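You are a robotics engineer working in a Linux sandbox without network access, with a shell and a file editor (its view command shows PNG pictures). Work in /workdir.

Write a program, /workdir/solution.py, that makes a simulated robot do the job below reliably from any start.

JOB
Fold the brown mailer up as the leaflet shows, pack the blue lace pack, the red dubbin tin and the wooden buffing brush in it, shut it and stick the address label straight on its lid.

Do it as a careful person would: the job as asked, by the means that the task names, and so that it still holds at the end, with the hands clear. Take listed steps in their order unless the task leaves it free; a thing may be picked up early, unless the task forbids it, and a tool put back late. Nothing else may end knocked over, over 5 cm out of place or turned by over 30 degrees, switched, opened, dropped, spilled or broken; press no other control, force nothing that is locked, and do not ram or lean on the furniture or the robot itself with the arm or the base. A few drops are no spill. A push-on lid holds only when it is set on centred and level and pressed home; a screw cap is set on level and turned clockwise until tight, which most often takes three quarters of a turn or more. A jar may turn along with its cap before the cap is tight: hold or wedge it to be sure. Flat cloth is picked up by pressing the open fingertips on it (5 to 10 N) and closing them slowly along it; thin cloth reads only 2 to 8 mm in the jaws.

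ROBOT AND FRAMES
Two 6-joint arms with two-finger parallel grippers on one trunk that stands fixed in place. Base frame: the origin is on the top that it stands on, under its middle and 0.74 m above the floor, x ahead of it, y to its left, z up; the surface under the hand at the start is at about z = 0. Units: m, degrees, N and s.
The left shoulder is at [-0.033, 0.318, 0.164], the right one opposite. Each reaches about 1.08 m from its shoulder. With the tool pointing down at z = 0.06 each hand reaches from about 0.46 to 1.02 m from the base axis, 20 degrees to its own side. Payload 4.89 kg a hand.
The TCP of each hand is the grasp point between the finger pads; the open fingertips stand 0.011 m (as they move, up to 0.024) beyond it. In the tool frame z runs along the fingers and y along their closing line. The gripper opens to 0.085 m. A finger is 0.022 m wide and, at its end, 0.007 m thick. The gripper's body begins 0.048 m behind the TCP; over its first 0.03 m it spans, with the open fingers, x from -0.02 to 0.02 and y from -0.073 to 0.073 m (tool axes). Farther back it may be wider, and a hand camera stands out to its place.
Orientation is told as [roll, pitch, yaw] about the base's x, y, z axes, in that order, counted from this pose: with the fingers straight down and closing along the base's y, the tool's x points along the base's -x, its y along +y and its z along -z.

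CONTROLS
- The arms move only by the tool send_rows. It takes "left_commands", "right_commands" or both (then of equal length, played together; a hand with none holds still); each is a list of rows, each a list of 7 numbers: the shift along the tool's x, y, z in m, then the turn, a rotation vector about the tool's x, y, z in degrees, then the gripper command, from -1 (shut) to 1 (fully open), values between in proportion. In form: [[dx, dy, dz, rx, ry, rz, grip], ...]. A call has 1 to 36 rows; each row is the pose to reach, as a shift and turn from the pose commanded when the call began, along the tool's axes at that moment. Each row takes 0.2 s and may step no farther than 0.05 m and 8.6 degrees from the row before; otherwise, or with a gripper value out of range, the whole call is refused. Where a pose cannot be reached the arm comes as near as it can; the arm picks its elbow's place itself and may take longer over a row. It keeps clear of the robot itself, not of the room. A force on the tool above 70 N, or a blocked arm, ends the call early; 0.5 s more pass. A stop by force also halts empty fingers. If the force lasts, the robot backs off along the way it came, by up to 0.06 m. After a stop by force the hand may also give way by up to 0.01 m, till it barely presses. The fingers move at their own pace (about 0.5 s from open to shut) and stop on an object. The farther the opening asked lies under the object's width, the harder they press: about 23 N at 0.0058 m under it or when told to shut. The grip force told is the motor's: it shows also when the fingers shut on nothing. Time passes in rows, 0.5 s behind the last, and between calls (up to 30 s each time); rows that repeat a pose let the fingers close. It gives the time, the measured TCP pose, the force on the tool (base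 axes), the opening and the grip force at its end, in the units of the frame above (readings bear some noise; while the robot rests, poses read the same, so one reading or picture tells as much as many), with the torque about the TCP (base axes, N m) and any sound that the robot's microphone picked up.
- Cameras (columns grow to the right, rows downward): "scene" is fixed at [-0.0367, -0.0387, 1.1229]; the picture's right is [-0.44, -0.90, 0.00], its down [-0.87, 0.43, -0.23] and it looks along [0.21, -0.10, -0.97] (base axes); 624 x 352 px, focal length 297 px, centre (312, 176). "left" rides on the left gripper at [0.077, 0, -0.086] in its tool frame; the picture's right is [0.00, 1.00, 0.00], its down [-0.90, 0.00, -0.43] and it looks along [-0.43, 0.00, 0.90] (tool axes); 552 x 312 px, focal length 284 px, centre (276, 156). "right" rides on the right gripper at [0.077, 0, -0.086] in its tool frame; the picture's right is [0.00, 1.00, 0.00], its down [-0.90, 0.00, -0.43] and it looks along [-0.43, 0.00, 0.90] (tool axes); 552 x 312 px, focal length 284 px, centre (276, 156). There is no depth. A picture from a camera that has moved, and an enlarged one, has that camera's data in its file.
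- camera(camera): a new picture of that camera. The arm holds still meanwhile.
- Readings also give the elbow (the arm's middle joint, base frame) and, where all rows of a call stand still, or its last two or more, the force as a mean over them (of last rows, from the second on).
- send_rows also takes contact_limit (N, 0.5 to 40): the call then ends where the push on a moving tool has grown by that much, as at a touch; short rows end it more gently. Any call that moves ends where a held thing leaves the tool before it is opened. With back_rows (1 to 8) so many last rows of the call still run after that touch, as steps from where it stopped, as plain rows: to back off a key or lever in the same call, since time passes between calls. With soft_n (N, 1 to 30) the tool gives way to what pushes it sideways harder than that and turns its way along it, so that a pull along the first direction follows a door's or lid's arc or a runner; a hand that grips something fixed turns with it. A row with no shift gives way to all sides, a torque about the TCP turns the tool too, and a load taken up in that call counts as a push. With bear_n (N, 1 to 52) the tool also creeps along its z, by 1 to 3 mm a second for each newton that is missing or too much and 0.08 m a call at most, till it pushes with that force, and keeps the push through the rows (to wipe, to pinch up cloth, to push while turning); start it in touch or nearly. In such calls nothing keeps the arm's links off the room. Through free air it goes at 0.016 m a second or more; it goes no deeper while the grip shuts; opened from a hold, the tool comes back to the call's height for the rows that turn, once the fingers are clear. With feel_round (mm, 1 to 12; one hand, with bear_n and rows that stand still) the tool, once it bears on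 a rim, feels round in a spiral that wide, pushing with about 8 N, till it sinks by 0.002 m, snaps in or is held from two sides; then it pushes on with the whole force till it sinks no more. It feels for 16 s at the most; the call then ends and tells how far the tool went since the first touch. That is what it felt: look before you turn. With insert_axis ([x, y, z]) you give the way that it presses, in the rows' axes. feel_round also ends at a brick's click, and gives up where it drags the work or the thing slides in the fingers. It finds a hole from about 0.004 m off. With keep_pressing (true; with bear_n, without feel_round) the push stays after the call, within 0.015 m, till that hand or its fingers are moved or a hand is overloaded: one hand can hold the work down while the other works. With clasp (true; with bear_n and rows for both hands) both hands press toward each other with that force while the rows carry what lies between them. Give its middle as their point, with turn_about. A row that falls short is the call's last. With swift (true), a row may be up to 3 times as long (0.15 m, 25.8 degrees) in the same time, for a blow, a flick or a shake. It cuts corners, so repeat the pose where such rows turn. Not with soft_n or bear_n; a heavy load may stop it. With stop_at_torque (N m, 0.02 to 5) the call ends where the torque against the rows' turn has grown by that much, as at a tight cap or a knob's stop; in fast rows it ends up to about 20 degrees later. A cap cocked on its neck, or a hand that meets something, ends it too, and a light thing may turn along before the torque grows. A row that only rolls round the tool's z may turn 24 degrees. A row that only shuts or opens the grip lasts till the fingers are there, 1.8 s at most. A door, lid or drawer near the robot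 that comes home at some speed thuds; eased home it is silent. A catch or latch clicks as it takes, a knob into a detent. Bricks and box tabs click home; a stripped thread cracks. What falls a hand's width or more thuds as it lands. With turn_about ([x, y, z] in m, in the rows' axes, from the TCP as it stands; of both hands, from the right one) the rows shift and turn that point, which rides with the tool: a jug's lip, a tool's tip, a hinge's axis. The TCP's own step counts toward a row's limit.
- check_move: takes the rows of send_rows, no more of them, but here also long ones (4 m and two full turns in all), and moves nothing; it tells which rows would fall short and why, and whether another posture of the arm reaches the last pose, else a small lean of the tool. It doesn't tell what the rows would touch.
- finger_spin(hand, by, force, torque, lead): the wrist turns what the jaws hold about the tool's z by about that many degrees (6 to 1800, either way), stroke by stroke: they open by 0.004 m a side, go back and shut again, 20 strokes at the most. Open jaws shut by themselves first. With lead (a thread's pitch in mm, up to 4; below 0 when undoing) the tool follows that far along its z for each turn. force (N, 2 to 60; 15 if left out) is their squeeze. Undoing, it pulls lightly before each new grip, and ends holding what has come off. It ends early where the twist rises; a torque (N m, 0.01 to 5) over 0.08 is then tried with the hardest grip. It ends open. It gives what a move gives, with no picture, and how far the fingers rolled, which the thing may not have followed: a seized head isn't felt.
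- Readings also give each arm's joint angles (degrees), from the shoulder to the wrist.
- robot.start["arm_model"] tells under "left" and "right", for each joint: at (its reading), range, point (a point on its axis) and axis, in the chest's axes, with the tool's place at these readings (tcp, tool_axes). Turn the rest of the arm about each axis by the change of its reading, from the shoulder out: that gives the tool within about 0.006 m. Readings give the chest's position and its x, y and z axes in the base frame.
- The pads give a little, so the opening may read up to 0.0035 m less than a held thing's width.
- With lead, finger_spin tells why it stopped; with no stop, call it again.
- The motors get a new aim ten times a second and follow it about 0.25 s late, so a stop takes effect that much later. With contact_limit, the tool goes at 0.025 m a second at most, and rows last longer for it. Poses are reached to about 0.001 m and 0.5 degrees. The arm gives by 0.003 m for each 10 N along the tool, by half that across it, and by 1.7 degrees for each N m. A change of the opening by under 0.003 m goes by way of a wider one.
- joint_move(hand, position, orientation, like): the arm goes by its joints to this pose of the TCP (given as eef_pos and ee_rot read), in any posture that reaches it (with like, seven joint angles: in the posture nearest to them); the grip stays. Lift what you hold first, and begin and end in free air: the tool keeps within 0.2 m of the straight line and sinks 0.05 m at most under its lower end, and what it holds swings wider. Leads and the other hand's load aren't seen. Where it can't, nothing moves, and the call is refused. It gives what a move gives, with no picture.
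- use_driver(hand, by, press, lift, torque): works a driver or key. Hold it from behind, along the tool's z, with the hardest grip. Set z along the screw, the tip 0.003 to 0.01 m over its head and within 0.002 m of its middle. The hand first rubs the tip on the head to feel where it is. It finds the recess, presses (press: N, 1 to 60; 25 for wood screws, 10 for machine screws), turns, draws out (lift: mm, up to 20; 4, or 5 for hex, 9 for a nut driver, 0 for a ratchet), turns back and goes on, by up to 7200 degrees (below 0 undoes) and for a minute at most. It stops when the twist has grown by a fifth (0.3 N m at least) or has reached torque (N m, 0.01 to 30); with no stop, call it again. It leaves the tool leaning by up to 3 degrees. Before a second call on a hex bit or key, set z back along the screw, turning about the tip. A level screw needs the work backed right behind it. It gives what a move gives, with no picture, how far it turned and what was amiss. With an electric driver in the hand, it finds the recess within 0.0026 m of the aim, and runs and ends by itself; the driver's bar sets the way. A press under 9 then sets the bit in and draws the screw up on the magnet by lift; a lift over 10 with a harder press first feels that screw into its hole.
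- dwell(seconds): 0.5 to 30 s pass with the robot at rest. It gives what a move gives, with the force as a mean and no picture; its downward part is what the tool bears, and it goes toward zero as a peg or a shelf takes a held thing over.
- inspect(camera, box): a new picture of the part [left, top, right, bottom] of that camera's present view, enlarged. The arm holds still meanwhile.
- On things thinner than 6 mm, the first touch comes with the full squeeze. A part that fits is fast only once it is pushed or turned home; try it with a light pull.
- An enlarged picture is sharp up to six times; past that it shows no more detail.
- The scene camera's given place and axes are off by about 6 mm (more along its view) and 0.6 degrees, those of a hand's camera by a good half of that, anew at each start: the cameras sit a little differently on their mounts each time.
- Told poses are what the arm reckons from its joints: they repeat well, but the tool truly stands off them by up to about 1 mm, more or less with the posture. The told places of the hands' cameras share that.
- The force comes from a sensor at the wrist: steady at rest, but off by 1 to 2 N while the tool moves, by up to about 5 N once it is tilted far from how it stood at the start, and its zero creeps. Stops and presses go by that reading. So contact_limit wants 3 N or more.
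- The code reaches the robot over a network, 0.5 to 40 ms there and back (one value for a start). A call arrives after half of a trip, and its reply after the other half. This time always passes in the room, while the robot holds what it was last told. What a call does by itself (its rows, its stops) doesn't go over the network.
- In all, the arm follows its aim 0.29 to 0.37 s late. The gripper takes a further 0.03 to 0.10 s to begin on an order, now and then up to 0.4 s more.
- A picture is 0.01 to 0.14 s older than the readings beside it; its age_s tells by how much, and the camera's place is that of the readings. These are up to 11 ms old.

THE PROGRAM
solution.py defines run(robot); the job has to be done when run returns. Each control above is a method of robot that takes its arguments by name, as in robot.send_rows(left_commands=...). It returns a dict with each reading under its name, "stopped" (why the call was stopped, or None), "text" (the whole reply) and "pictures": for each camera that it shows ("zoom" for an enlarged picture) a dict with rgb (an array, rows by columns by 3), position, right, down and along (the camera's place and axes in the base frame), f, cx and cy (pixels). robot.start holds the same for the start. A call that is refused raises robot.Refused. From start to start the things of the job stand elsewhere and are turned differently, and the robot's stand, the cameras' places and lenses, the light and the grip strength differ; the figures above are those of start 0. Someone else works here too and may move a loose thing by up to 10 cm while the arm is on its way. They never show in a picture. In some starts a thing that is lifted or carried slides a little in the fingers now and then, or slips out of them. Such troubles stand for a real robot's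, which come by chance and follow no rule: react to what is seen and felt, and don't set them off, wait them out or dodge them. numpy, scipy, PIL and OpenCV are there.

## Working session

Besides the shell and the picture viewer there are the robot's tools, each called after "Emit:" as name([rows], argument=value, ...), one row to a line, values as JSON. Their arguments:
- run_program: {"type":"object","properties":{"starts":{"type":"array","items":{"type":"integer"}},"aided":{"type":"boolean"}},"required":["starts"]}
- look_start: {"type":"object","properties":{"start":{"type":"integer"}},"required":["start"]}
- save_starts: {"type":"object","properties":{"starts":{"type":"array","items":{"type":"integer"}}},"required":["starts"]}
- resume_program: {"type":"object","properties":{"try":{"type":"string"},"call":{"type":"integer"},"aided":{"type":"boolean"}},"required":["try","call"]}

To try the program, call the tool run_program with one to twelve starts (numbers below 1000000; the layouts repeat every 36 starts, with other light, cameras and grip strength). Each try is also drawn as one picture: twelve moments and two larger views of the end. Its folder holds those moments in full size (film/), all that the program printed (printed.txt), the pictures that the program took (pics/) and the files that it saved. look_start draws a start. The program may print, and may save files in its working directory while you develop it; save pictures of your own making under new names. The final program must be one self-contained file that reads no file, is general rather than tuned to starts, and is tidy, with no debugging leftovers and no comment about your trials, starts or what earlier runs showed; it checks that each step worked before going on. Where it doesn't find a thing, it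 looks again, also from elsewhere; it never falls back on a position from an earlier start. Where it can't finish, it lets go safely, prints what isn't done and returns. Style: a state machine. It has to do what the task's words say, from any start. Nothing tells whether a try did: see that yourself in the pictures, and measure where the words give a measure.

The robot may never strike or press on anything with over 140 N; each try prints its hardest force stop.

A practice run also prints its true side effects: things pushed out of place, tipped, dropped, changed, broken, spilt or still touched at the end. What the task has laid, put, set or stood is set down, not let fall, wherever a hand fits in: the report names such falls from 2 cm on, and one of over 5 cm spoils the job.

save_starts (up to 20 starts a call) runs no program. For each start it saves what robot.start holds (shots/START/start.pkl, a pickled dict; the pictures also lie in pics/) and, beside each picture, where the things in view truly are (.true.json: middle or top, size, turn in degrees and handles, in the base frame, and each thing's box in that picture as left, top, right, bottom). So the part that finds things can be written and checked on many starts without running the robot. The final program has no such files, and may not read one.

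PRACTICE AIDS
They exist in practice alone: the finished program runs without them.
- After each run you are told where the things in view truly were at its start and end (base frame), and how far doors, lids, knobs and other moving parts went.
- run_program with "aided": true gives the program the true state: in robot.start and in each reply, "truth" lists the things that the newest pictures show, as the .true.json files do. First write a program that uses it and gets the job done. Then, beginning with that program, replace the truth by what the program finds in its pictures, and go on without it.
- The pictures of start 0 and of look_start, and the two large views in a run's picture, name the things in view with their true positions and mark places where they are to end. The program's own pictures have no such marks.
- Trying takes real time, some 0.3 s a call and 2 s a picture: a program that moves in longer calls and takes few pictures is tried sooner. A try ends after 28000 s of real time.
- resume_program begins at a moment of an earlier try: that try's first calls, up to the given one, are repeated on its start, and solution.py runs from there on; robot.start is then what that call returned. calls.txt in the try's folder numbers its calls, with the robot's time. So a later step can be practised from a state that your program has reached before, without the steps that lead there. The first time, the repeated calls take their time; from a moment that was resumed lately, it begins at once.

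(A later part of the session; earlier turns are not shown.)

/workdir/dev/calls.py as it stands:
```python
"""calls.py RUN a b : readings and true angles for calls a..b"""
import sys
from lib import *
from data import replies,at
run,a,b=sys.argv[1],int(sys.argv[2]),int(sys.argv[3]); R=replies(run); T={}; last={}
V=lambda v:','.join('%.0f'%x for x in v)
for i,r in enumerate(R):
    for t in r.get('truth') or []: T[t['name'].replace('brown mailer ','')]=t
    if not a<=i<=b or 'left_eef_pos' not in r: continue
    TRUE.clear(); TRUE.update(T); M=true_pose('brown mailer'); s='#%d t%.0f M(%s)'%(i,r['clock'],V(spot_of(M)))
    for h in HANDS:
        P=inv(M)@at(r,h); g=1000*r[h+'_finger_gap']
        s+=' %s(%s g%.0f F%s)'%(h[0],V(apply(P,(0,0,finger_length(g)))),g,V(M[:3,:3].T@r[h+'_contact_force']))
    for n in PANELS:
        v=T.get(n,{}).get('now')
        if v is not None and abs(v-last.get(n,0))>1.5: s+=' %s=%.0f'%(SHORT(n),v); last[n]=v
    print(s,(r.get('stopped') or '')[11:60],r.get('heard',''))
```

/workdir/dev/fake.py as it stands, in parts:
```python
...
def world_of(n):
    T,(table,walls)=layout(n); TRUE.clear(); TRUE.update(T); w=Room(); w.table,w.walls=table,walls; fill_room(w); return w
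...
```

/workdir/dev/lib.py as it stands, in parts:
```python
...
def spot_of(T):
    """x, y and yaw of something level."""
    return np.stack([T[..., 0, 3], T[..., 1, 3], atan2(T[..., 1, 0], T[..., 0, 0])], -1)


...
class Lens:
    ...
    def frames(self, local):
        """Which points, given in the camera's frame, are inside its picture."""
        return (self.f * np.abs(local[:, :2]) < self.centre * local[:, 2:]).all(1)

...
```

```bash
cd /workdir/dev; python calls.py 081_start2 62 71 | cut -c1-150;  python calls.py 081_start2 118 127 | cut -c1-150; grep -h "back_wall" ../runs/081_start{4,9}/trace.txt; python calls.py 081_start4 150 192 | cut -c1-150 | tail -22
```

```text
#62 t141 M(269,238,105) l(56,-97,11 g50 F-0,-0,1) r(-44,25,6 g86 F-6,4,26)  
#63 t142 M(269,238,105) l(56,-97,3 g50 F0,2,5) r(-44,25,6 g86 F-6,4,25)  
#64 t145 M(269,238,105) l(57,-159,3 g50 F-0,0,1) r(-44,25,6 g86 F-6,3,25)  
#65 t149 M(267,238,106) l(50,-149,10 g50 F-0,-9,-2) r(-44,25,6 g86 F-2,6,25) fw=13  
#66 t154 M(267,238,106) l(53,-26,35 g52 F-1,-1,18) r(-44,25,6 g86 F-3,5,25) fw=144 rfe=-19 lfe=-19  
#67 t159 M(267,238,106) l(54,-25,32 g51 F-1,-0,13) r(-44,25,6 g86 F-2,5,25) fw=147 rfe=-28 lfe=-28  
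#68 t160 M(267,238,106) l(54,-37,43 g50 F-1,-1,2) r(-44,24,6 g85 F-1,1,3) fw=130 rfe=-12 lfe=-12 row 3 (left hand): the held thing left the tool;  
#69 t161 M(266,239,106) l(53,-36,42 g50 F1,-1,2) r(-45,24,6 g86 F-1,3,26)  
#70 t163 M(266,239,106) l(51,-134,97 g50 F-1,0,-0) r(-45,24,6 g86 F-2,2,26) fw=84  
#71 t165 M(267,239,106) l(52,-134,96 g50 F-1,1,-0) r(-46,24,51 g85 F-1,-0,-0)  
#118 t246 M(271,100,-49) l(49,345,105 g0 F1,0,-0) r(143,-9,10 g61 F-4,-5,25) fw=84 bw=42 rfe=-12 lfe=-12  
#122 t254 M(271,100,-50) l(41,15,36 g0 F-10,8,45) r(144,-6,10 g61 F-3,-5,25) bw=146 l=2 rbe=-17 lbe=-14  
#123 t259 M(271,100,-50) l(41,12,26 g0 F1,-2,16) r(144,-6,10 g61 F-4,-5,26) fw=66 bw=156 l=-4 rbe=-56 lbe=-56  
#124 t263 M(271,100,-50) l(38,162,277 g0 F0,-1,-0) r(144,-6,10 g61 F-3,-5,26) bw=87 l=1 rbe=-25  
#125 t264 M(271,100,-50) l(38,162,277 g0 F0,-0,-1) r(143,-7,25 g60 F-0,-1,1) row 3 (right hand): the held thing left the tool; 
#126 t265 M(271,100,-50) l(38,163,278 g0 F0,0,-0) r(143,-8,24 g60 F1,-1,1)  
#127 t266 M(271,100,-50) l(38,164,278 g0 F1,-0,0) r(143,-8,54 g60 F-0,-1,-0)  
#149 t327 back_wall r ERR(3,1,-0) p2 c1
#130 t289 back_wall l p2 c0
#159 t355 M(305,-89,89) l(191,-1,7 g62 F1,3,22) r(-36,163,278 g0 F-1,-0,-1) bw=86 l=1 rbe=-21  
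#160 t356 M(305,-89,89) l(193,0,18 g60 F1,1,1) r(-36,163,278 g0 F-0,0,-1) row 3 (left hand): the held thing left the tool;  
#161 t357 M(305,-89,89) l(193,-0,52 g60 F1,1,0) r(-36,163,278 g0 F-0,-0,-0)  
#165 t363 M(305,-89,89) l(-67,-68,100 g60 F1,1,-0) r(-36,163,278 g0 F-1,0,-1) lbe=-21  
#168 t365 M(305,-89,89) l(-67,-59,54 g60 F0,1,0) r(-36,163,278 g0 F-1,-0,-1)  
#169 t367 M(305,-90,89) l(-66,-59,49 g3 F1,0,3) r(-35,163,278 g0 F-1,-0,-1) fw=90 bw=82  
#170 t375 M(299,260,121) l(-66,-60,49 g3 F0,1,3) r(-247,332,278 g0 F-1,0,-1) bw=79  
#171 t381 M(405,309,-91) l(-66,-58,49 g3 F-1,0,0) r(436,-256,278 g0 F1,-0,-1)  
#172 t382 M(406,309,-91) l(-66,-59,54 g60 F-1,-0,-0) r(436,-257,278 g0 F1,-1,-1) fw=81  
#173 t384 M(406,309,-91) l(-66,-69,100 g60 F-1,-0,-0) r(436,-257,278 g0 F1,-1,-0)  
#176 t388 M(406,309,-91) l(-206,-114,60 g0 F-2,-2,2) r(436,-257,278 g0 F1,-0,-1)  
#177 t391 M(406,309,-91) l(-206,-114,60 g0 F-2,-2,2) r(65,-69,100 g60 F0,-0,0)  
#180 t393 M(406,309,-91) l(-205,-114,60 g0 F-1,-2,2) r(64,-60,44 g60 F1,-0,0)  
#181 t394 M(406,308,-92) l(-204,-118,60 g0 F-1,-2,2) r(64,-59,38 g3 F-0,-1,1) fw=90 bw=77  
#185 t402 M(406,308,-91) l(-146,93,18 g0 F-2,-1,1) r(64,-60,38 g3 F1,-0,-0) lfe=87 lbe=-16  
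#186 t407 M(405,308,-92) l(-186,-1,40 g0 F-1,-1,1) r(64,-58,38 g3 F0,0,-0) bw=74 rbe=-19 lbe=82  
#187 t413 M(405,308,-92) l(-288,-12,10 g0 F-2,-2,2) r(64,-58,38 g3 F0,0,0) bw=84  
#188 t414 M(404,307,-91) l(-290,-6,10 g0 F-1,-2,2) r(68,-59,53 g3 F0,1,-0) fw=87 row=4  
#189 t416 M(405,307,-91) l(-243,-6,28 g0 F-2,-1,1) r(68,-60,53 g3 F1,0,-0) low=3  
#190 t417 M(405,308,-92) l(-242,-11,28 g0 F-2,-2,0) r(64,-59,39 g3 F0,-0,1) fw=90 row=0 low=13 liw=6  
#191 t420 M(405,307,-92) l(-100,-10,126 g0 F-2,-1,-0) r(64,-59,39 g3 F1,0,0) bw=82 lfe=90 lbe=90 low=90  
#192 t425 M(405,308,-92) l(-101,-6,35 g12 F2,-1,-0) r(64,-58,39 g3 F-1,1,0) liw=117  
```

```bash
cd /workdir/dev; grep -E "verify|side|wall" ../runs/081_start22/trace.txt | cut -c1-170 | head -12; python calls.py 081_start22 276 294 | cut -c1-170
```

```text
#0 t0 survey table -145,-970,670,1020 walls -1000,-995,695,1045 ['-40,885', '175,890'] l(-1,1,-0) b(1,-1,-0) f(1,-2,-0) lp(1,-2,-0) dt(-0,-1,-6) bb(-0,-1,-0) @103,-205,-1
#83 t199 front_wall r ERR(8,-15,7) p4 c0
#103 t236 verify ERR(1,-16,-0) fw=78/91 rfe=-19/-0 lfe=-19/0 p3 c0
#143 t324 verify bw=41 rfe=-47/10 p3 c0
#158 t345 back_wall r ERR(-3,2,0) p3 c0
#173 t377 verify bw=84 rbe=-41/1 lbe=-16 p3 c0
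#187 t403 side l p4 c0
#223 t467 verify fw=90 rbe=-15/3 lfe=90 lbe=90 low=90 lwt=86 liw=93 p3 c0
#244 t512 side l p4 c0
#259 t545 verify rbe=84/91 p3 c0
#276 t570 side r p4 c1
#303 t614 verify rfe=-70/90 rbe=90 row=90 rwt=90 riw=89 p3 c0
#277 t574 M(381,298,-88) l(-110,46,329 g0 F0,-0,-0) r(230,20,101 g0 F-1,-3,-1) fw=90 bw=84 rfe=-46 rbe=84 lfe=90 lbe=90 low=90 lwt=86 liw=94  
#278 t579 M(381,298,-88) l(-64,-28,177 g61 F-0,0,0) r(230,20,100 g0 F-2,-3,-1)  
#279 t582 M(381,298,-88) l(-40,-66,100 g61 F-0,-0,0) r(230,20,100 g0 F-2,-3,-1)  
#282 t584 M(381,298,-88) l(-40,-57,44 g61 F0,-0,-0) r(230,20,100 g0 F-1,-3,-2)  
#283 t585 M(383,298,-88) l(-40,-59,39 g3 F0,-0,-0) r(230,18,100 g0 F-1,-2,-2)  
#287 t586 M(383,298,-88) l(-40,-59,39 g3 F0,-0,-0) r(231,20,100 g0 F-1,-2,-1)  
#288 t588 M(383,298,-88) l(-40,-59,39 g3 F-0,0,-0) r(289,-10,10 g0 F-1,-2,-1)  
#289 t590 M(384,300,-88) l(-44,-59,48 g3 F0,-0,-1) r(291,-11,10 g0 F-2,-3,-1)  
#290 t591 M(384,300,-88) l(-44,-59,48 g3 F-0,0,-0) r(244,-12,28 g0 F-0,-2,-1)  
#291 t592 M(384,298,-88) l(-39,-59,39 g3 F-1,0,1) r(242,-11,28 g0 F-1,-2,-2) row=13 rwt=7 riw=6  
#292 t595 M(384,298,-88) l(-39,-59,39 g3 F-1,-1,-0) r(99,-11,126 g0 F1,-0,0) row=89 rwt=11 riw=10  
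#293 t600 M(385,296,-88) l(-39,-59,38 g3 F5,0,-0) r(97,-8,38 g18 F-7,-2,4) rfe=-71 rbe=89 rwt=83 riw=85  
#294 t602 M(385,296,-88) l(-39,-59,38 g3 F5,1,-1) r(96,-7,33 g19 F1,-7,38)  
```

```bash
cd /workdir; cat src/f_sight.py
```

```text
# --------------------------------------------------------------------------
# Finding things in pictures
# --------------------------------------------------------------------------

def camera_pose(picture):
    axes = np.transpose([picture[name] for name in ("right", "down", "along")])
    return pose(1000 * np.array(picture["position"]), Rotation.from_matrix(axes).as_matrix())


def hidden(eye, points, balls, radii):
    """Which points a set of balls hides from the eye."""
    rays, balls = np.float32(points - eye), np.float32(balls - eye)
    reach = norm(rays)[:, None]
    ahead = rays @ balls.T / reach
    along = np.clip(ahead, 0, reach)
    return (along * (along - 2 * ahead) < np.float32(radii ** 2 - norm(balls) ** 2)).any(1)


def ramp(value, none, full):
    return np.clip((value - none) / (full - none), 0, 1)


COLOURS = {
    "brown": lambda view, red, yellow, warmth: ramp(warmth, 3, 26) * ramp(view.logs[..., 2], 548, 535),
    "pale": lambda view, red, yellow, warmth: ramp(warmth, 24, 1),
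    "orange": lambda view, red, yellow, warmth: ramp(red - 0.2 * yellow, 8, 19) * ramp(red, 50, 38),
    "red": lambda view, red, yellow, warmth: ramp(red - 0.6 * yellow, 8, 45),
    "blue": lambda view, red, yellow, warmth: ramp(warmth, -3, -40),
    "cream": lambda view, red, yellow, warmth: ramp(yellow, 0, 5),
    "grey": lambda view, red, yellow, warmth: ramp(np.hypot(cv2.blur(red, (5, 5)) / 2, cv2.blur(yellow, (5, 5))), 4.5, 1.5),
    "vivid": lambda view, red, yellow, warmth: ramp(np.hypot(red, yellow), 10, 25),
    "dark": lambda view, red, yellow, warmth: ramp(view.shade(), 25, 70) * ramp(np.hypot(red, yellow), 32, 20),
    "light": lambda view, red, yellow, warmth: ramp(view.shade(), 85, 5),
}


class Lens:
    """What is learnt of a camera: how it really sits on its mount, and the colour that it gives the grey table."""

    def __init__(self, name, picture):
        self.name, self.offset, self.white, self.balanced = name, np.eye(4), np.float32([2, 2]), False
        self.f, self.centre = picture["f"], np.array([picture["cx"], picture["cy"]]) - 0.5
        self.spread = np.repeat((6.0, 0.6) if name == "scene" else (3.5, 0.35), 3)
        self.wobble = 12.0 if name == "scene" else 4.0  # how far off one picture's place may be

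    def frames(self, local):
        """Which points, given in the camera's frame, are inside its picture."""
        return (self.f * np.abs(local[:, :2]) < self.centre * local[:, 2:]).all(1)

    def balance(self, views):
        """Finds the commonest near-grey between the robot's feet."""
        points = dots(range(-60, 340, 12), range(-480, 481, 12), 0)
        logs = np.vstack([sample(view.logs, view.pixels(points)[0][None])[0][view.sees(points)] for view in views])
        tints = -np.diff(logs[(logs.max(1) < 550) & (logs.min(1) > 460)])
        for reach in (16, 12, 8, 6, 4):
            near = norm(tints - self.white) < reach
            if near.sum() > 40:
                self.white, self.balanced = np.median(tints[near], 0), True


class View:
    """A picture, less the parts that the robot covers."""

    def __init__(self, lens, picture, balls, radii):
        self.lens, self.told = lens, camera_pose(picture)
        self.f, self.centre, self.colours = lens.f, lens.centre, {}
        self.logs = 100 * np.log(cv2.GaussianBlur(np.float32(picture["rgb"]), (0, 0), 0.7) + 8)
        rows, columns = self.logs.shape[:2]
        v, u = np.mgrid[1.5:rows:4, 1.5:columns:4]
        rays = np.stack([u - self.centre[0], v - self.centre[1], 0 * u + self.f], -1).reshape(-1, 3)
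        covered = hidden(np.zeros(3), 3000 / self.f * rays, apply(inv(self.told), balls), radii + 4).reshape(u.shape)
        self.open = np.float32(cv2.resize(np.float32(covered), (columns, rows)) == 0)
        if lens.name == "scene":  # dark housings stand close before it
            self.open *= 1 - cv2.dilate(cv2.erode(np.uint8(self.shade() > 50), np.ones((31, 31))), np.ones((41, 41)))

    def eye(self):
        return self.told @ self.lens.offset

    def pixels(self, points):
        """Where points show in the picture, and where they are in the camera's frame."""
        local = apply(inv(self.eye()), points)
        return self.centre + self.f * local[..., :2] / np.maximum(local[..., 2:], 10), local

    def sees(self, points):
        pixels, local = self.pixels(points)
        return (sample(self.open, pixels[None])[0] == 1) & (local[:, 2] > 30)

    def silhouette(self, faces):
        mask = np.zeros(self.open.shape, np.uint8)
        for face in faces:
            pixels, local = self.pixels(face)
            if (local[:, 2] > 10).sum() > 2:
                cv2.fillPoly(mask, [np.int32(16 * pixels[local[:, 2] > 10])], 1, shift=4)
        return np.float32(mask)

    def tints(self):
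        """Redness and yellowness against the table's grey, and the warmth of both, which is 30 for the card."""
        red, yellow = (self.logs[..., k] - self.logs[..., k + 1] - self.lens.white[k] for k in (0, 1))
        return red, yellow, 0.47 * red + 0.88 * yellow

    def shade(self):
        """How much darker than the light parts of the picture each pixel is."""
        return np.percentile(self.logs[::4, ::4, 2], 80) - self.logs[..., 2]

    def colour(self, name):
        """How much each pixel looks like this colour, from 0 to 1."""
        white, image = self.colours.get(name, (None, None))
        if white is not self.lens.white:
            white, image = self.colours[name] = self.lens.white, COLOURS[name](self, *self.tints())
        return image

    def flattened(self, image, corner, step, size):
        """An image of this view, laid on a level grid (rows along x) that begins at a corner."""
        inward = inv(self.eye())
        plane = np.column_stack([step * inward[:3, 1], step * inward[:3, 0], apply(inward, corner)])
        to_pixels = np.array([(self.f, 0, self.centre[0]), (0, self.f, self.centre[1]), Z]) @ plane
        flat = cv2.warpPerspective(image, to_pixels, tuple(size[::-1]), flags=cv2.INTER_LINEAR | cv2.WARP_INVERSE_MAP)
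        flat[np.add.outer(plane[2, 1] * np.arange(size[0]), plane[2, 0] * np.arange(size[1])) + plane[2, 2] < 30] = 0
        return flat


def sample(image, pixels):
    return cv2.remap(image, np.float32(pixels), None, cv2.INTER_LINEAR)


def slab(outline, low, high):
    """The faces of an upright prism."""
    under, over = (np.array([(x, y, z) for x, y, *_ in outline], float) for z in (low, high))
    return [over, under] + [np.array([under[k - 1], under[k], over[k], over[k - 1]]) for k in range(len(outline))]


def oblong(width, length):
    return [(x * width / 2, y * length / 2) for x, y in ((1, -1), (1, 1), (-1, 1), (-1, -1))]


def dots(xs, ys, z):
    return np.array([(x, y, z) for x in xs for y in ys], float)


class Figure:
    """The look of a rigid thing: faces whose outline parts its colour from the rest, and marks and
    blanks where that colour is and where it isn't. Its state is its spot."""

    def __init__(self, colour, faces, marks, blanks, period=360.0, edge_colour=None):
        self.colour, self.edge_colour, self.period = colour, edge_colour or colour, period
        self.outlines = [along_outline(face, 6) for face in faces]
        self.marks, self.blanks = marks, blanks
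        self.least_share = 0.36 if edge_colour else 0.55

    def faces(self, state):
        frame = lying(*state)
        return [apply(frame, outline) for outline in self.outlines]


class MailerFigure(Figure):
    """The mailer with its creases at these angles. Its state is its spot and the angles
    of the creases that are off the table and not locked by the folds made so far."""

    def __init__(self, angles, folds):
        self.angles, self.loose, poses = angles, {}, panel_poses(angles)
        locked = [f"{side} {name}" for side in SIDES if f"{side} inner wall" in folds for name in SIDE_PANELS]
        for name, (parent, _, _) in PANELS.items():
            if (name in angles or parent in self.loose) and name not in locked:
                self.loose[name] = 14 if name in angles and name != "lid" else 10
        if "lid" in folds:
            self.loose = {"front wall": 4, "back wall": 2, "lid": 6}
        marks = [apply(T, 0.85 * along_outline(PANELS[name][2], 45) + 0.15 * PANELS[name][2].mean(0))
                 for name, T in poses.items()]
        around = dots(range(-300, 301, 25), range(-175, 351, 25), 0)
        off = box_distance(mailer_boxes(np.eye(4), [angles]), around)
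        super().__init__("brown", [outline for _, _, outline in PANELS.values()], np.vstack(marks),
                         around[(off > 14) & (off < 40)])
        self.skins = [(1,) if T[2, 2] == 1 else (1, -1) for T in poses.values()]

    def angles_at(self, state):
        return {**self.angles, **dict(zip(self.loose, state[3:]))}

    def faces(self, state):
        frame, poses = lying(*state[:3]), panel_poses(self.angles_at(state))
        return [apply(frame @ T, outline + skin * CARD / 2 * Z)
                for T, outline, skins in zip(poses.values(), self.outlines, self.skins) for skin in skins]


def slab_figure(colour, outline, low, high, border=8.0, period=180.0):
    faces = slab(outline, low, high)[:1 if low == high else None]
    rim = along_outline(faces[0], 2 * border)
    inside, outside = (rim * (*(1 + s * border / np.max(outline, 0)), 1) for s in (-0.8, 1.5))
    return Figure(colour, faces, inside, outside, period)


@functools.cache
def goods_figure(name, level):
    width, length, height = GOODS[name]
    if name == "dubbin tin":
        return slab_figure("red", [width / 2 * heading(a)[:2] for a in range(0, 360, 12)], level, level + height, period=1)
    colour, bare = ("blue", 0) if name == "lace pack" else ("orange", 8)
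    return slab_figure(colour, oblong(width, length), level + bare, level + height)


FIGURES = {
    "mailer": MailerFigure({}, {}),
    "leaflet": Figure("brown", [apply(LEAFLET_FACE @ pose(151.5 * Y), slab(oblong(420, 303), 0, 0)[0])],
                      apply(LEAFLET_FACE, dots(range(-162, 163, 81), (65, 195), 0)),
                      apply(LEAFLET_FACE, dots(range(-162, 163, 54), (15, 145, 255), 0)), edge_colour="cream"),
    "board": slab_figure("brown", oblong(140, 270), 0, BOARD_TOP, 14),
    "feeder": Figure("dark", slab(oblong(*LABEL), 0, FEEDER_TOP)[:1],
                     np.vstack([dots(range(-50, 51, 25), (55, 85), FEEDER_TOP), dots((-55, 55), (-5, 15, 35), FEEDER_TOP)]),
                     dots((-41, -14, 14, 41), (-10, 14, 38), FEEDER_TOP), edge_colour="light"),
    **{name: goods_figure(name, BOARD_TOP) for name in GOODS},
}
FEEDER_BODY = Figure("dark", slab(np.add(oblong(120, 110), (0, 40)), 0, FEEDER_TOP), FIGURES["feeder"].marks, None)
STUCK_LABEL = slab_figure("pale", oblong(*LABEL), LABEL_AT[2], LABEL_AT[2], 5)
ROUGH = np.array([10.0, 10.0, 6.0])  # how far off a spot may be before it is fitted


def mosaic(views, votes, corner, step, size):
    """The mean of the views' votes (value times weight, weight) on a level grid, and their weight."""
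    total = sum(view.flattened(vote, corner, step, size) for view, vote in zip(views, votes))
    return total[..., 0] / (total[..., 1] + 0.1), total[..., 1]


def colour_votes(views, colour):
    return [np.dstack([(2 * view.colour(colour) - 1) * view.open, view.open]) for view in views]


def table_extent(views):
    """The lowest and highest x and y at which the views show the grey table, or the robot stands on it."""
    corner, step, extent = np.array([-800.0, -1600.0]), 5, np.array([(-20.0, -490.0), (130.0, 490.0)])
    if views:
        votes = [vote * (view.logs.max(2, keepdims=True) < 552) for view, vote in zip(views, colour_votes(views, "grey"))]
        grey = np.uint8(mosaic(views, votes, (*corner, 0), step, (360, 640))[0] > 0.1)
        grey = cv2.morphologyEx(grey, cv2.MORPH_OPEN, np.ones((9, 9)))
        for axis in (0, 1):
            span = [*extent[:, axis], *(corner[axis] + step * np.flatnonzero(grey.sum(1 - axis) * step > 160))]
            extent[:, axis] = min(span), max(span)
    return extent


def clutter(views, table, known):
    """Blocks for the coloured things on the table that are none of those known, given as sets of points."""
    votes, step, blocks = colour_votes(views, "vivid"), 10, {}
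    for view, vote in zip(views, votes):
        hulls = [points[cv2.convexHull(np.float32(view.pixels(points)[0]), returnPoints=False)[:, 0]] for points in known]
        vote *= 1 - cv2.dilate(view.silhouette(hulls), np.ones((7, 7)))[..., None]
    vivid = mosaic(views, votes, (*(table[0] + 20), 0), step, np.int32((table[1] - table[0] - 40) / step))[0] > 0.6
    for k, cells in enumerate(ndimage.find_objects(ndimage.label(ndimage.binary_opening(vivid, np.ones((4, 4))))[0])):
        low, high = (table[0] + 20 + step * np.array([getattr(cut, end) for cut in cells]) for end in ("start", "stop"))
        blocks[f"clutter {k}"] = Box(np.eye(4), (*(low - step), 0), (*high, 60))
    return blocks


def locate(figure, views, low, high):
    """The few spots between two corners at which a figure's marks agree best with the views, and how well (up to 1)."""
    points = np.vstack([figure.marks, figure.blanks])
    weights = np.concatenate([np.full(len(each), s / len(each)) for each, s in ((figure.marks, 1), (figure.blanks, -1))])
    step = 5 if norm(points[:, :2]).max() < 120 else 10
    reach = int(norm(points[:, :2]).max() / step) + 1
    cells = np.int32((np.subtract(high, low)) / step) + 1
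    levels, level_of = np.unique(np.round(points[:, 2] / 6) * 6, return_inverse=True)
    votes = colour_votes(views, figure.colour)
    maps = [cv2.blur(mosaic(views, votes, (*(np.array(low) - reach * step), z), step, cells + 2 * reach)[0], (2, 2))
            for z in levels]
    best, yaws = np.full(cells, -np.inf, np.float32), np.zeros(cells)
    for yaw in np.arange(0, figure.period, min(150 / reach, 8)):
        places = np.minimum(np.int32(np.round((points @ rot(Z, yaw).T)[:, :2] / step + 0.5)) + reach, 2 * reach)
        score = np.zeros(cells, np.float32)
        for (i, j), level, weight in zip(places, level_of, weights):
            cv2.scaleAdd(maps[level][i:i + cells[0], j:j + cells[1]], weight / 2, score, score)
        yaws[score > best], best = yaw, np.maximum(best, score)
    peaks = np.argwhere(best == ndimage.maximum_filter(best, 5))
    peaks = peaks[np.argsort(-best[tuple(peaks.T)])[:4]]
    return [(np.append(low + step * peak, yaws[tuple(peak)]), best[tuple(peak)]) for peak in peaks]


TAPS = np.arange(-14, 15)


def find_edges(view, image, faces, reach):
    """Looks across a figure's outline for the edge of its colour, up to `reach` away. Returns the outline's points
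    in view (their numbers, places in the camera's frame, normals) and the edge's offsets in pixels, or NaN."""
    pixels, local = view.pixels(np.vstack(faces))
    ahead = view.pixels(np.vstack([np.roll(face, -1, 0) for face in faces]))[0] - pixels
    behind = pixels - view.pixels(np.vstack([np.roll(face, 1, 0) for face in faces]))[0]
    normals = ahead[:, ::-1] * (1, -1) / (norm(ahead)[:, None] + 1e-9)
    sides = sample(view.silhouette(faces), pixels[:, None] + normals[:, None] * np.array([-3, -1.6, 1.6, 3])[:, None])
    outward = np.round(sides) @ (1, 1, -1, -1) / 2
    straight = (ahead * behind).sum(1) > 0.8 * norm(ahead) * norm(behind)
    rows = np.flatnonzero((np.abs(outward) == 1) & straight & (local[:, 2] > 30) & (norm(ahead) > 0.7))
    normals, stride = normals[rows] * outward[rows, None], np.maximum(reach * view.f / local[rows, 2] / 10, 0.6)
    if not len(rows):
        return rows, local[rows], normals, stride
    across = pixels[rows, None] + (stride[:, None] * normals)[:, None] * TAPS[:, None]
    profile, seen = sample(image, across), sample(view.open, across) == 1
    contrast = ndimage.correlate1d(profile, np.array([1, 1, 1, 1, 0, -1, -1, -1, -1]) / 4, mode="nearest")
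    contrast *= ndimage.minimum_filter1d(seen, 7, mode="constant")
    peak = (contrast - 0.012 * np.abs(TAPS)).argmax(1)
    slope = np.maximum(-np.diff(profile), 0) ** 2 * (np.abs(TAPS[1:] - 0.5 - TAPS[peak, None]) < 3)
    offsets = stride * (slope @ (TAPS[1:] - 0.5)) / (slope.sum(1) + 1e-9)
    offsets[contrast[np.arange(len(rows)), peak] < 0.33] = np.nan
    kept = seen[:, np.abs(TAPS) <= 4].all(1)
    return rows[kept], local[rows[kept]], normals[kept], offsets[kept]


class Fit:
    """A figure's state, fitted to the edges in some views from a guess that is good to about `spread`.
    `error` is what remains of that, and `shares` tells for each view how much of the outline was found in place."""

    def __init__(self, figure, views, guess, spread, reaches=(24, 16, 10, 6, 4, 3), lenses=()):
        self.figure, self.views, self.state, size = figure, views, np.array(guess, float), len(guess)
        spreads = np.concatenate([spread, *(lens.spread for lens in lenses), *([view.lens.wobble] * 3 for view in views)])
        images, gone = [view.colour(figure.edge_colour) for view in views], np.zeros(len(spreads))
        self.radius = norm(figure.marks[:, :2] - figure.marks[:, :2].mean(0)).max()
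        for reach in np.minimum(reaches, 4 + self.radius / 5):
            faces = figure.faces(self.state)
            motions = np.stack([np.vstack(figure.faces(self.state + nudge)) - np.vstack(faces)
                                for nudge in 0.01 * np.eye(size)], -1) / 0.01
            parts = []
            for k, (view, image) in enumerate(zip(views, images)):
                rows, local, normals, offsets = find_edges(view, image, faces, reach)
                across = np.column_stack([normals, -(normals * local[:, :2]).sum(1) / local[:, 2]])
                slopes = np.zeros((len(rows), len(spreads)))
                slopes[:, :size] = np.einsum("ni,nij->nj", across @ view.eye()[:3, :3].T, motions[rows])
                if view.lens in lenses:
                    first = size + 6 * lenses.index(view.lens)
                    slopes[:, first:first + 6] = -np.hstack([across, np.radians(np.cross(local, across))])
                first = size + 6 * len(lenses) + 3 * k
                slopes[:, first:first + 3] = -across
                pixel = local[:, 2] / view.f
                parts.append((slopes, offsets * pixel, np.hypot(0.7, 0.5 * pixel), np.full(len(rows), k)))
            slopes, offsets, noise, view_of = map(np.concatenate, zip(*parts))
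            found, offsets = np.isfinite(offsets), np.nan_to_num(offsets)
            misses = offsets
            for tolerance in np.geomspace(reach, 0.3, 7):
                weights = found / (1 + (misses / (noise + tolerance)) ** 2) ** 2 / (2.5 * noise) ** 2
                firmness = (slopes.T * weights) @ slopes + np.diag(spreads ** -2.0)
                change = np.linalg.solve(firmness, slopes.T @ (weights * offsets) - gone / spreads ** 2)
                misses = offsets - slopes @ change
            gone[:size + 6 * len(lenses)] += change[:size + 6 * len(lenses)]
            self.state += change[:size]
            for lens, shift in zip(lenses, change[size:size + 6 * len(lenses)].reshape(-1, 6)):
                lens.offset = lens.offset @ pose(shift[:3], Rotation.from_rotvec(shift[3:], degrees=True).as_matrix())
        good = found & (np.abs(misses) < 2.5 * noise)
        self.error = np.sqrt(np.diag(inv(firmness)))[:size]
        self.counts = np.bincount(view_of, minlength=len(views))
        self.shares = np.bincount(view_of, good, len(views)) / np.maximum(self.counts, 1)
        self.share = good.sum() / max(len(good), 12)

    def is_sure(self):
        """Whether both the outline and the colour are where they should be."""
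        marks = apply(lying(*self.state[:3]), self.figure.marks)
        tones = np.concatenate([sample(view.colour(self.figure.colour), view.pixels(marks)[0][None])[0][view.sees(marks)]
                                for view in self.views])
        return self.share > self.figure.least_share and tones.sum() > 0.4 * len(tones)

    def doubt(self):
        """How far off its spot may still be."""
        return norm(self.error[:3] * (1, 1, min(self.radius, 150) / 60 * (self.figure.period > 1)))

    def lead_over(self, other):
        """By how many pixels it agrees better with the views' colours than another fit does."""
        votes = colour_votes(self.views, self.figure.colour)
        mine, theirs = (fit.figure.faces(fit.state) for fit in (self, other))
        return sum((vote[..., 0] * (view.silhouette(mine) - view.silhouette(theirs))).sum()
                   for view, vote in zip(self.views, votes))
```

```bash
cd /workdir/dev; python calls.py 081_start22 86 102 | cut -c1-150; grep -B1 -A1 '!!' ../runs/081_start{1,4}/trace.txt | cut -c12-210;  sed -n 2,22p ../runs/081_start22/trace.txt | cut -c1-110
```

```text
#86 t208 M(50,-172,-69) l(46,26,52 g85 F-0,0,-1) r(-55,-121,45 g50 F-0,0,0)  
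#89 t210 M(50,-172,-69) l(45,25,15 g85 F-0,0,-0) r(-55,-121,45 g50 F-0,0,0)  
#90 t211 M(50,-172,-69) l(45,25,7 g86 F-7,-1,22) r(-55,-121,45 g50 F-0,-0,0)  
#91 t212 M(50,-172,-69) l(45,25,6 g86 F-8,-1,28) r(-55,-121,45 g50 F-0,-0,0)  
#95 t214 M(50,-172,-69) l(46,25,6 g86 F-8,-1,28) r(-56,-96,10 g50 F-0,-0,1)  
#96 t215 M(50,-172,-69) l(46,25,6 g86 F-8,-1,28) r(-56,-96,3 g50 F1,0,4)  
#97 t217 M(50,-172,-69) l(46,25,6 g86 F-7,-2,28) r(-57,-158,3 g50 F-0,0,0)  
#98 t221 M(53,-171,-70) l(46,25,6 g86 F-3,2,26) r(-51,-149,9 g50 F-0,-10,-1) fw=12  
#99 t227 M(66,-167,-76) l(46,17,6 g87 F2,5,22) r(-52,-44,30 g50 F1,-2,7) fw=137 rfe=-39 lfe=-37  
#100 t232 M(66,-167,-76) l(46,17,6 g87 F2,5,22) r(-52,-44,30 g50 F0,-1,7)  
#101 t234 M(66,-167,-76) l(46,17,6 g87 F1,4,22) r(-38,-155,98 g50 F0,-0,-0) fw=112 lfe=-24  
#102 t235 M(62,-160,-76) l(50,17,17 g85 F-0,0,-1) r(-30,-153,99 g50 F0,-0,-0) fw=78 rfe=-19 lfe=-19 row 3 (left hand): the held thing left the tool;  
_start1/trace.txt-#78 t182 lift_lid r ERR(7,0,-3) p4 c0
_start1/trace.txt:#100 t224 verify !!Trouble: the step 'lift lid' did not work [] p5 c3
_start1/trace.txt-#107 t232 recover p0 c0

_start1/trace.txt-#258 t498 plan @308,91,-120 p1 c0
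_start1/trace.txt:#259 t498 pick l !!Trouble: the fingers did not shut on the dubbin tin [] p4 c0
_start1/trace.txt-#268 t512 recover p0 c0
_start1/trace.txt:#270 t514 verify !!Trouble: the step 'pack' did not work [] -448,-476,6 t0 p2 c0
_start1/trace.txt-#273 t517 recover p0 c0

_start4/trace.txt-   #124 stop: stopped in row 7 (right hand): the force on the tool passed its limit at 70 N (the reading
_start4/trace.txt:#117 t259 drag r_ to 313,-99,88 !!Trouble: the arm stopped: stopped in row 7 (right hand): the force on the tool passed its limit at 70 N (the readings a [move/send/go_on] p2 c0
_start4/trace.txt-#124 t275 recover ERR(-33,8,0) p0 c0
#39 t91 plan @103,-204,-113 p0 c56
#39 t91 drag r@ to 77,-209,-103 p2 c0
#46 t131 plan @77,-206,-103 p3 c9
#49 t131 drag l_ to 41,-242,-101 p2 c2
#59 t159 plan @47,-238,-100 p3 c9
#62 t159 drag l@ to 44,-200,-70 p2 c0
#69 t179 plan @40,-197,-71 p3 c9
#72 t179 drag l_ to 49,-168,-69 p2 c0
#80 t199 plan @51,-172,-69 p3 c0
   #102 stop: stopped in row 3 (left hand): the held thing left the tool; the commanded pose is now the 
#83 t199 front_wall r ERR(8,-15,7) p4 c0
#103 t236 verify ERR(1,-16,-0) fw=78/91 rfe=-19/-0 lfe=-19/0 p3 c0
#106 t236 plan @46,-164,-76 ERR(-0,-16,-0) p0 c6
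#106 t236 drag r> to 326,-164,92 !!Moved: the mailer has moved [check_mailer] p3 c0
#111 t249 recover ERR(-0,-16,-0) p0 c0
#111 t249 plan @62,-160,-76 p0 c47
#111 t249 drag r> to 202,-120,-40 p2 c0
#119 t290 plan @201,-122,-40 p3 c0
#122 t290 lift_lid l ERR(2,2,1) p4 c0
#143 t324 verify bw=41 rfe=-47/10 p3 c0
#146 t324 plan @200,-121,-41 p0 c3
```

```bash
cd /workdir/dev; python calls.py 081_start1 82 100 | cut -c1-150; python calls.py 081_start1 113 130 | cut -c1-150; python calls.py 081_start4 119 125 | cut -c1-150;  python calls.py 081_start0 168 180 | cut -c1-170
```

```text
#84 t196 M(265,108,-54) l(-44,-58,44 g61 F-0,0,1) r(109,285,38 g0 F-1,0,1) fw=84 rfe=-11 lfe=-11  
#85 t198 M(266,110,-54) l(-43,-59,38 g3 F0,-0,2) r(110,283,38 g0 F-1,0,0) fw=90  
#89 t200 M(265,112,-53) l(-51,-59,64 g3 F-0,1,0) r(117,280,38 g0 F-1,0,1) low=5 lwt=2  
#90 t201 M(265,112,-53) l(-51,-59,64 g3 F-0,0,0) r(83,284,11 g0 F-0,0,1)  
#91 t203 M(267,110,-53) l(-44,-59,38 g3 F-1,0,1) r(81,284,11 g0 F-0,0,0) fw=94 bw=2 low=1  
#92 t204 M(264,113,-50) l(-42,-57,44 g60 F0,-0,1) r(99,280,11 g0 F-0,0,1) fw=84 bw=-0  
#93 t206 M(264,113,-50) l(-43,-65,100 g60 F0,-0,1) r(99,280,11 g0 F-0,0,1)  
#94 t209 M(264,113,-50) l(-33,-2,105 g85 F-0,-0,1) r(100,280,11 g0 F-0,0,1)  
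#95 t211 M(264,113,-50) l(-34,-2,13 g85 F-0,-0,0) r(100,280,11 g0 F-0,0,1)  
#96 t212 M(264,113,-50) l(-34,-2,4 g86 F-3,-1,21) r(100,280,12 g0 F-0,1,0)  
#97 t217 M(264,113,-50) l(-34,-2,4 g86 F-3,-1,22) r(53,27,220 g0 F-1,1,0)  
#98 t219 M(264,113,-50) l(-34,-2,4 g86 F-3,-2,22) r(53,27,220 g0 F-1,1,-0)  
#99 t223 M(264,113,-50) l(-34,-2,4 g86 F-2,-1,22) r(91,329,125 g0 F-1,0,-0)  
#100 t224 M(264,113,-50) l(-35,-2,105 g85 F-0,0,0) r(92,329,125 g0 F-1,1,0)  
#114 t257 M(264,113,-50) l(50,347,41 g0 F2,-0,1) r(45,-58,44 g60 F-1,-0,-0) fw=84 rfe=-11 lfe=-11  
#115 t259 M(266,114,-50) l(50,345,41 g0 F2,0,1) r(45,-60,39 g3 F-1,-0,-0) fw=90  
#119 t262 M(263,117,-50) l(54,345,41 g0 F3,0,1) r(37,-60,82 g3 F-0,-0,-1)  
#120 t263 M(263,116,-50) l(53,314,16 g0 F2,1,0) r(37,-59,82 g3 F-0,-1,-1)  
#121 t266 M(265,113,-50) l(49,314,16 g0 F3,1,0) r(45,-59,39 g3 F-1,-1,0) fw=93 bw=2 l=2  
#122 t267 M(265,113,-50) l(49,314,16 g0 F2,1,1) r(45,-59,45 g60 F-1,-0,-1) fw=84  
#123 t268 M(265,113,-50) l(49,314,16 g0 F2,0,1) r(45,-68,101 g60 F-0,-0,-0)  
#124 t272 M(265,113,-50) l(49,314,16 g0 F2,0,1) r(-41,-3,105 g85 F0,-0,0)  
#125 t274 M(264,113,-50) l(50,315,16 g0 F2,1,1) r(-39,-3,14 g85 F-1,-0,0)  
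#126 t275 M(265,113,-50) l(49,314,16 g0 F2,1,1) r(-40,-3,5 g86 F2,-4,17) bw=5 l=4  
#127 t276 M(265,113,-50) l(49,314,16 g0 F2,1,1) r(-40,-3,5 g86 F-0,-5,25)  
#128 t281 M(265,113,-50) l(40,32,225 g0 F2,1,1) r(-40,-3,5 g86 F-0,-4,24) bw=92 l=10 tf=4  
#129 t283 M(265,113,-50) l(40,32,225 g0 F1,1,1) r(-40,-3,5 g86 F-0,-4,24)  
#130 t287 M(265,113,-50) l(46,339,127 g0 F2,-0,1) r(-40,-3,5 g86 F-1,-4,24) bw=42 l=1 tf=1  
#119 t270 M(293,-199,88) l(431,-61,342 g85 F0,1,-0) r(219,-1,47 g0 F0,0,0) fw=80 bw=41 l=2 rfe=-27 lfe=-16  
#122 t272 M(293,-199,88) l(431,-61,342 g85 F0,0,0) r(221,0,10 g0 F-0,-0,1)  
#123 t274 M(293,-199,88) l(431,-61,342 g85 F0,0,-0) r(222,0,3 g0 F-3,2,14)  
#124 t275 M(301,-165,88) l(397,-55,342 g85 F-0,0,0) r(240,0,3 g0 F-1,-0,2) bw=39 row 7 (right hand): the force on the tool passed  
#125 t277 M(302,-165,88) l(396,-54,342 g85 F0,1,-0) r(240,1,3 g16 F0,-0,1)  
#169 t389 M(138,-246,-49) l(-446,31,337 g85 F1,0,0) r(-278,-114,329 g0 F-0,0,0)  
#170 t393 M(138,-246,-49) l(4,345,41 g75 F0,-0,1) r(-279,-114,329 g0 F0,0,0)  
#172 t394 M(138,-246,-49) l(5,345,4 g75 F1,0,1) r(-279,-114,329 g0 F-0,0,0)  
#173 t396 M(138,-246,-49) l(5,345,-0 g76 F-1,-4,14) r(-279,-114,329 g0 F-0,0,0)  
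#174 t398 M(138,-246,-49) l(6,345,0 g80 F2,1,4) r(-279,-114,329 g0 F-1,0,0) row 2 (left hand): the held thing left the tool;  
#175 t399 M(138,-246,-49) l(4,344,0 g76 F-0,-0,3) r(-279,-114,329 g0 F-0,0,0)  
#176 t400 M(138,-246,-49) l(4,344,0 g76 F-0,-0,3) r(-279,-114,329 g0 F-1,1,0)  
#177 t401 M(138,-246,-49) l(4,344,-0 g76 F-1,-0,6) r(-279,-114,329 g0 F-0,1,0)  
#178 t403 M(138,-246,-49) l(4,344,4 g85 F0,-0,1) r(-279,-114,329 g0 F-0,0,0)  
#179 t404 M(138,-246,-49) l(3,343,35 g85 F0,0,1) r(-279,-114,329 g0 F-0,1,0)  
```

```bash
cd /workdir/dev; cat top.py; grep -E "FAIL" /tmp/survey1.txt | cut -c1-420; python - <<'E'
from lib import *
import fake
for n in range(36):
    w=fake.world_of(n); V=lambda v:','.join('%.0f'%x for x in v)
    print(n,'M',V(spot_of(w.mailer)),'L',V(spot_of(w.frames['leaflet'])),'F',V(spot_of(w.frames['feeder'])),'B',V(spot_of(w.frames['board'])),'T',V(w.table[:,0]))
E
```

```text
"""top(room, [(spot, folds)], arms) -> image"""
from lib import *
def top(room,items=(),arms=(),title='',k=0.36,dots=()):
    im=np.full((int(1200*k),int(1700*k),3),255,np.uint8); px=lambda P:np.int32(np.stack([850-np.asarray(P)[...,1],760-np.asarray(P)[...,0]],-1)*k)
    cv2.rectangle(im,*map(tuple,px(room.table).tolist()),(225,225,225),-1)
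    for s in (1,-1): cv2.circle(im,px((60,420*s)).tolist(),int(75*k),(120,120,120),-1); cv2.circle(im,px((60,420*s)).tolist(),int(225*k),(180,180,180))
    for b in MAST[:2]+list(room.blocks.values()): cv2.polylines(im,[cv2.convexHull(px(b.corners()))],True,(0,0,0))
    for spot,folds,c in items:
        for n,T in panel_poses(folds).items(): cv2.polylines(im,[px(apply(lying(*spot)@T,PANELS[n][2]))],True,c)
    for b,c in arms:
        for p,r in zip(b,ARM_RADII): cv2.circle(im,px(p).tolist(),int(r*k),c)
    for p in dots: cv2.circle(im,px(p).tolist(),1,(255,0,0))
    cv2.putText(im,title,(4,16),0,.55,(0,0,0)); return im
def save(ims,cols):
    from data import sheet; sheet(ims,cols,ims[0].shape[1])
5: r_255,401,73?? r@201,400,53?? l@211,375,43?? r_278,352,45?? r_337,380,49?? FRr198?? l>337,460,169?? LIr156?? FAIL there is no room for the hands plan/plan_step sim 152 cpu 40
6: l_213,-290,127 r@199,-313,117 r@297,-349,77 l_286,-250,83 FRr151 r>346,-230,71 LIr192 r_366,-150,71 BAr50 r>406,450,-73 SIl245 r>366,490,-73 SIr396 r>426,410,-49 PIr219 PIr226 PIr0 WIl0?? r>366,350,-85?? WIr0?? r>446,390,-121?? SHl0?? FAIL there is no room for the hands plan/plan_step sim 521 cpu 364
13: l@153,-188,-137 r_195,-193,-141 FRr376 r>335,-173,87 LIr160 r>355,-113,75 BAr50 r>355,-133,-117 SIl245 r>395,-373,-93 SIr331 PIr250 PIr26 PIr26 r>355,-313,-93?? WIl0?? r>355,-293,-105?? WIr4?? r>335,-193,-93?? SHr0?? FAIL there is no room for the hands plan/plan_step sim 458 cpu 297
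19: l_74,-269,-111 l@48,-274,-101 l@45,-236,-71 l_22,-168,-66 FRr332 r>302,-168,90 LIr407 r_302,-108,90 BAr150 r>282,72,90 l>402,312,-90 SIl245 r>382,192,78 SIl645 r>362,252,-90 SIr245 r>362,232,-78 PIr304 PIr36 PIr0 WIl0?? r>282,32,-90?? WIr5?? SHl117?? FAIL there is no room for the hands plan/plan_step sim 548 cpu 262
21: l_29,-192,-91 r@25,-167,-71 l@37,-149,-61 FRr394 FAIL there is no room for the hands plan/plan_step sim 81 cpu 41
24: r@280,-354,86 l_298,-229,89 FRr171 r>338,-169,89 LIr152 BAr202 FAIL there is no room for the hands plan/plan_step sim 124 cpu 67
26: FAIL there is no room for the hands plan/plan_step sim 0 cpu 8
30: l_31,-165,-67?? FRr323?? FAIL there is no room for the hands plan/plan_step sim 43 cpu 27
34: l_146,-326,-55 r@91,-294,-5 l@98,-142,55 FRl138 l>198,-82,-137 LIr224 r>238,-62,-125 BAr50 r>278,-2,-125 SIl245 r>398,-302,-89 SIr245 PIr224 PIr0 PIr0 WIr40?? r>358,-422,-89?? WIl0?? r>438,-522,-77?? SHr0?? FAIL there is no room for the hands plan/plan_step sim 461 cpu 277
0 M 133,-193,-74 L 492,-178,-88 F 124,176,-111 B 379,-535,-61 T -90,720
1 M 246,246,89 L -191,271,91 F 214,-86,124 B 188,709,-106 T -420,390
2 M 262,283,99 L -164,235,80 F 190,-104,98 B 102,713,-74 T -420,390
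3 M 214,370,104 L -171,350,80 F 199,-17,71 B 80,807,134 T -420,390
4 M 84,-196,-66 L 421,-235,-83 F 53,153,-108 B 268,-676,-8 T -140,670
5 M 215,369,71 L -157,394,84 F 202,31,97 B 212,818,-7 T -420,390
6 M 169,-240,131 L 484,-267,-94 F 116,55,-78 B 105,-721,153 T -90,720
7 M 210,321,77 L -155,279,95 F 198,-71,78 B 104,739,154 T -420,390
8 M 122,240,-171 L -196,220,78 F 123,-152,88 B 88,718,-160 T -470,340
9 M 118,269,-2 L -167,344,90 F 166,-42,96 B 220,736,-57 T -420,390
10 M 130,-205,-122 L 454,-163,-96 F 97,149,-82 B 327,-600,106 T -90,720
11 M 183,-243,114 L -177,-213,92 F 221,-580,83 B 190,190,15 T -420,390
12 M 253,410,110 L -162,366,86 F 211,16,69 B 118,827,-120 T -420,390
13 M 199,-214,-157 L 488,-296,-88 F 114,91,-83 B 131,-743,41 T -90,720
14 M 251,335,74 L -198,295,93 F 174,-95,88 B 129,742,164 T -420,390
15 M 238,384,88 L -178,360,103 F 212,9,109 B 128,845,148 T -420,390
16 M 224,304,119 L -161,248,84 F 211,-99,101 B 117,725,160 T -420,390
17 M 232,300,63 L -158,323,96 F 202,-63,68 B 199,732,-93 T -420,390
18 M 110,-203,-119 L 436,-221,-91 F 35,141,-74 B 119,-662,-54 T -140,670
19 M -2,-199,-108 L 409,-265,-86 F 65,129,-69 B 251,-601,-91 T -140,670
20 M 259,375,101 L -193,264,96 F 183,-78,105 B 116,739,84 T -420,390
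21 M 76,-171,-90 L 489,-153,-93 F 102,181,-90 B 313,-525,14 T -90,720
22 M 102,-204,-113 L 449,-199,-92 F 66,147,-89 B 165,-619,95 T -140,670
23 M 70,-220,-87 L 454,-182,-83 F 133,188,-122 B 359,-559,-23 T -90,720
24 M 303,-341,96 L 485,-273,-87 F 109,101,-101 B 86,-739,8 T -90,720
25 M 75,-234,-29 L 411,-257,-90 F 80,139,-72 B 252,-710,50 T -140,670
26 M 53,-673,-96 L 472,-567,-98 F 139,-175,-117 B 261,-954,107 T -90,720
27 M 266,-340,131 L 497,-287,-95 F 75,103,-86 B 246,-688,94 T -90,720
28 M 264,-175,120 L 465,-171,-89 F 106,160,-76 B 207,-651,-75 T -90,720
29 M 267,350,112 L -185,365,94 F 208,26,82 B 48,791,38 T -420,390
30 M 14,-224,-70 L 416,-98,-105 F 90,250,-124 B 346,-460,-100 T -140,670
31 M 223,353,111 L -160,290,83 F 215,5,111 B 105,752,19 T -420,390
32 M 123,218,107 L -222,210,87 F 135,-132,95 B 157,632,83 T -470,340
33 M 260,248,107 L -203,273,91 F 180,-91,64 B 123,750,-90 T -420,390
34 M 139,-235,-50 L 489,-182,-82 F 112,174,-65 B 141,-682,84 T -90,720
35 M 122,188,-144 L -219,188,91 F 173,-170,119 B 245,676,20 T -470,340
```

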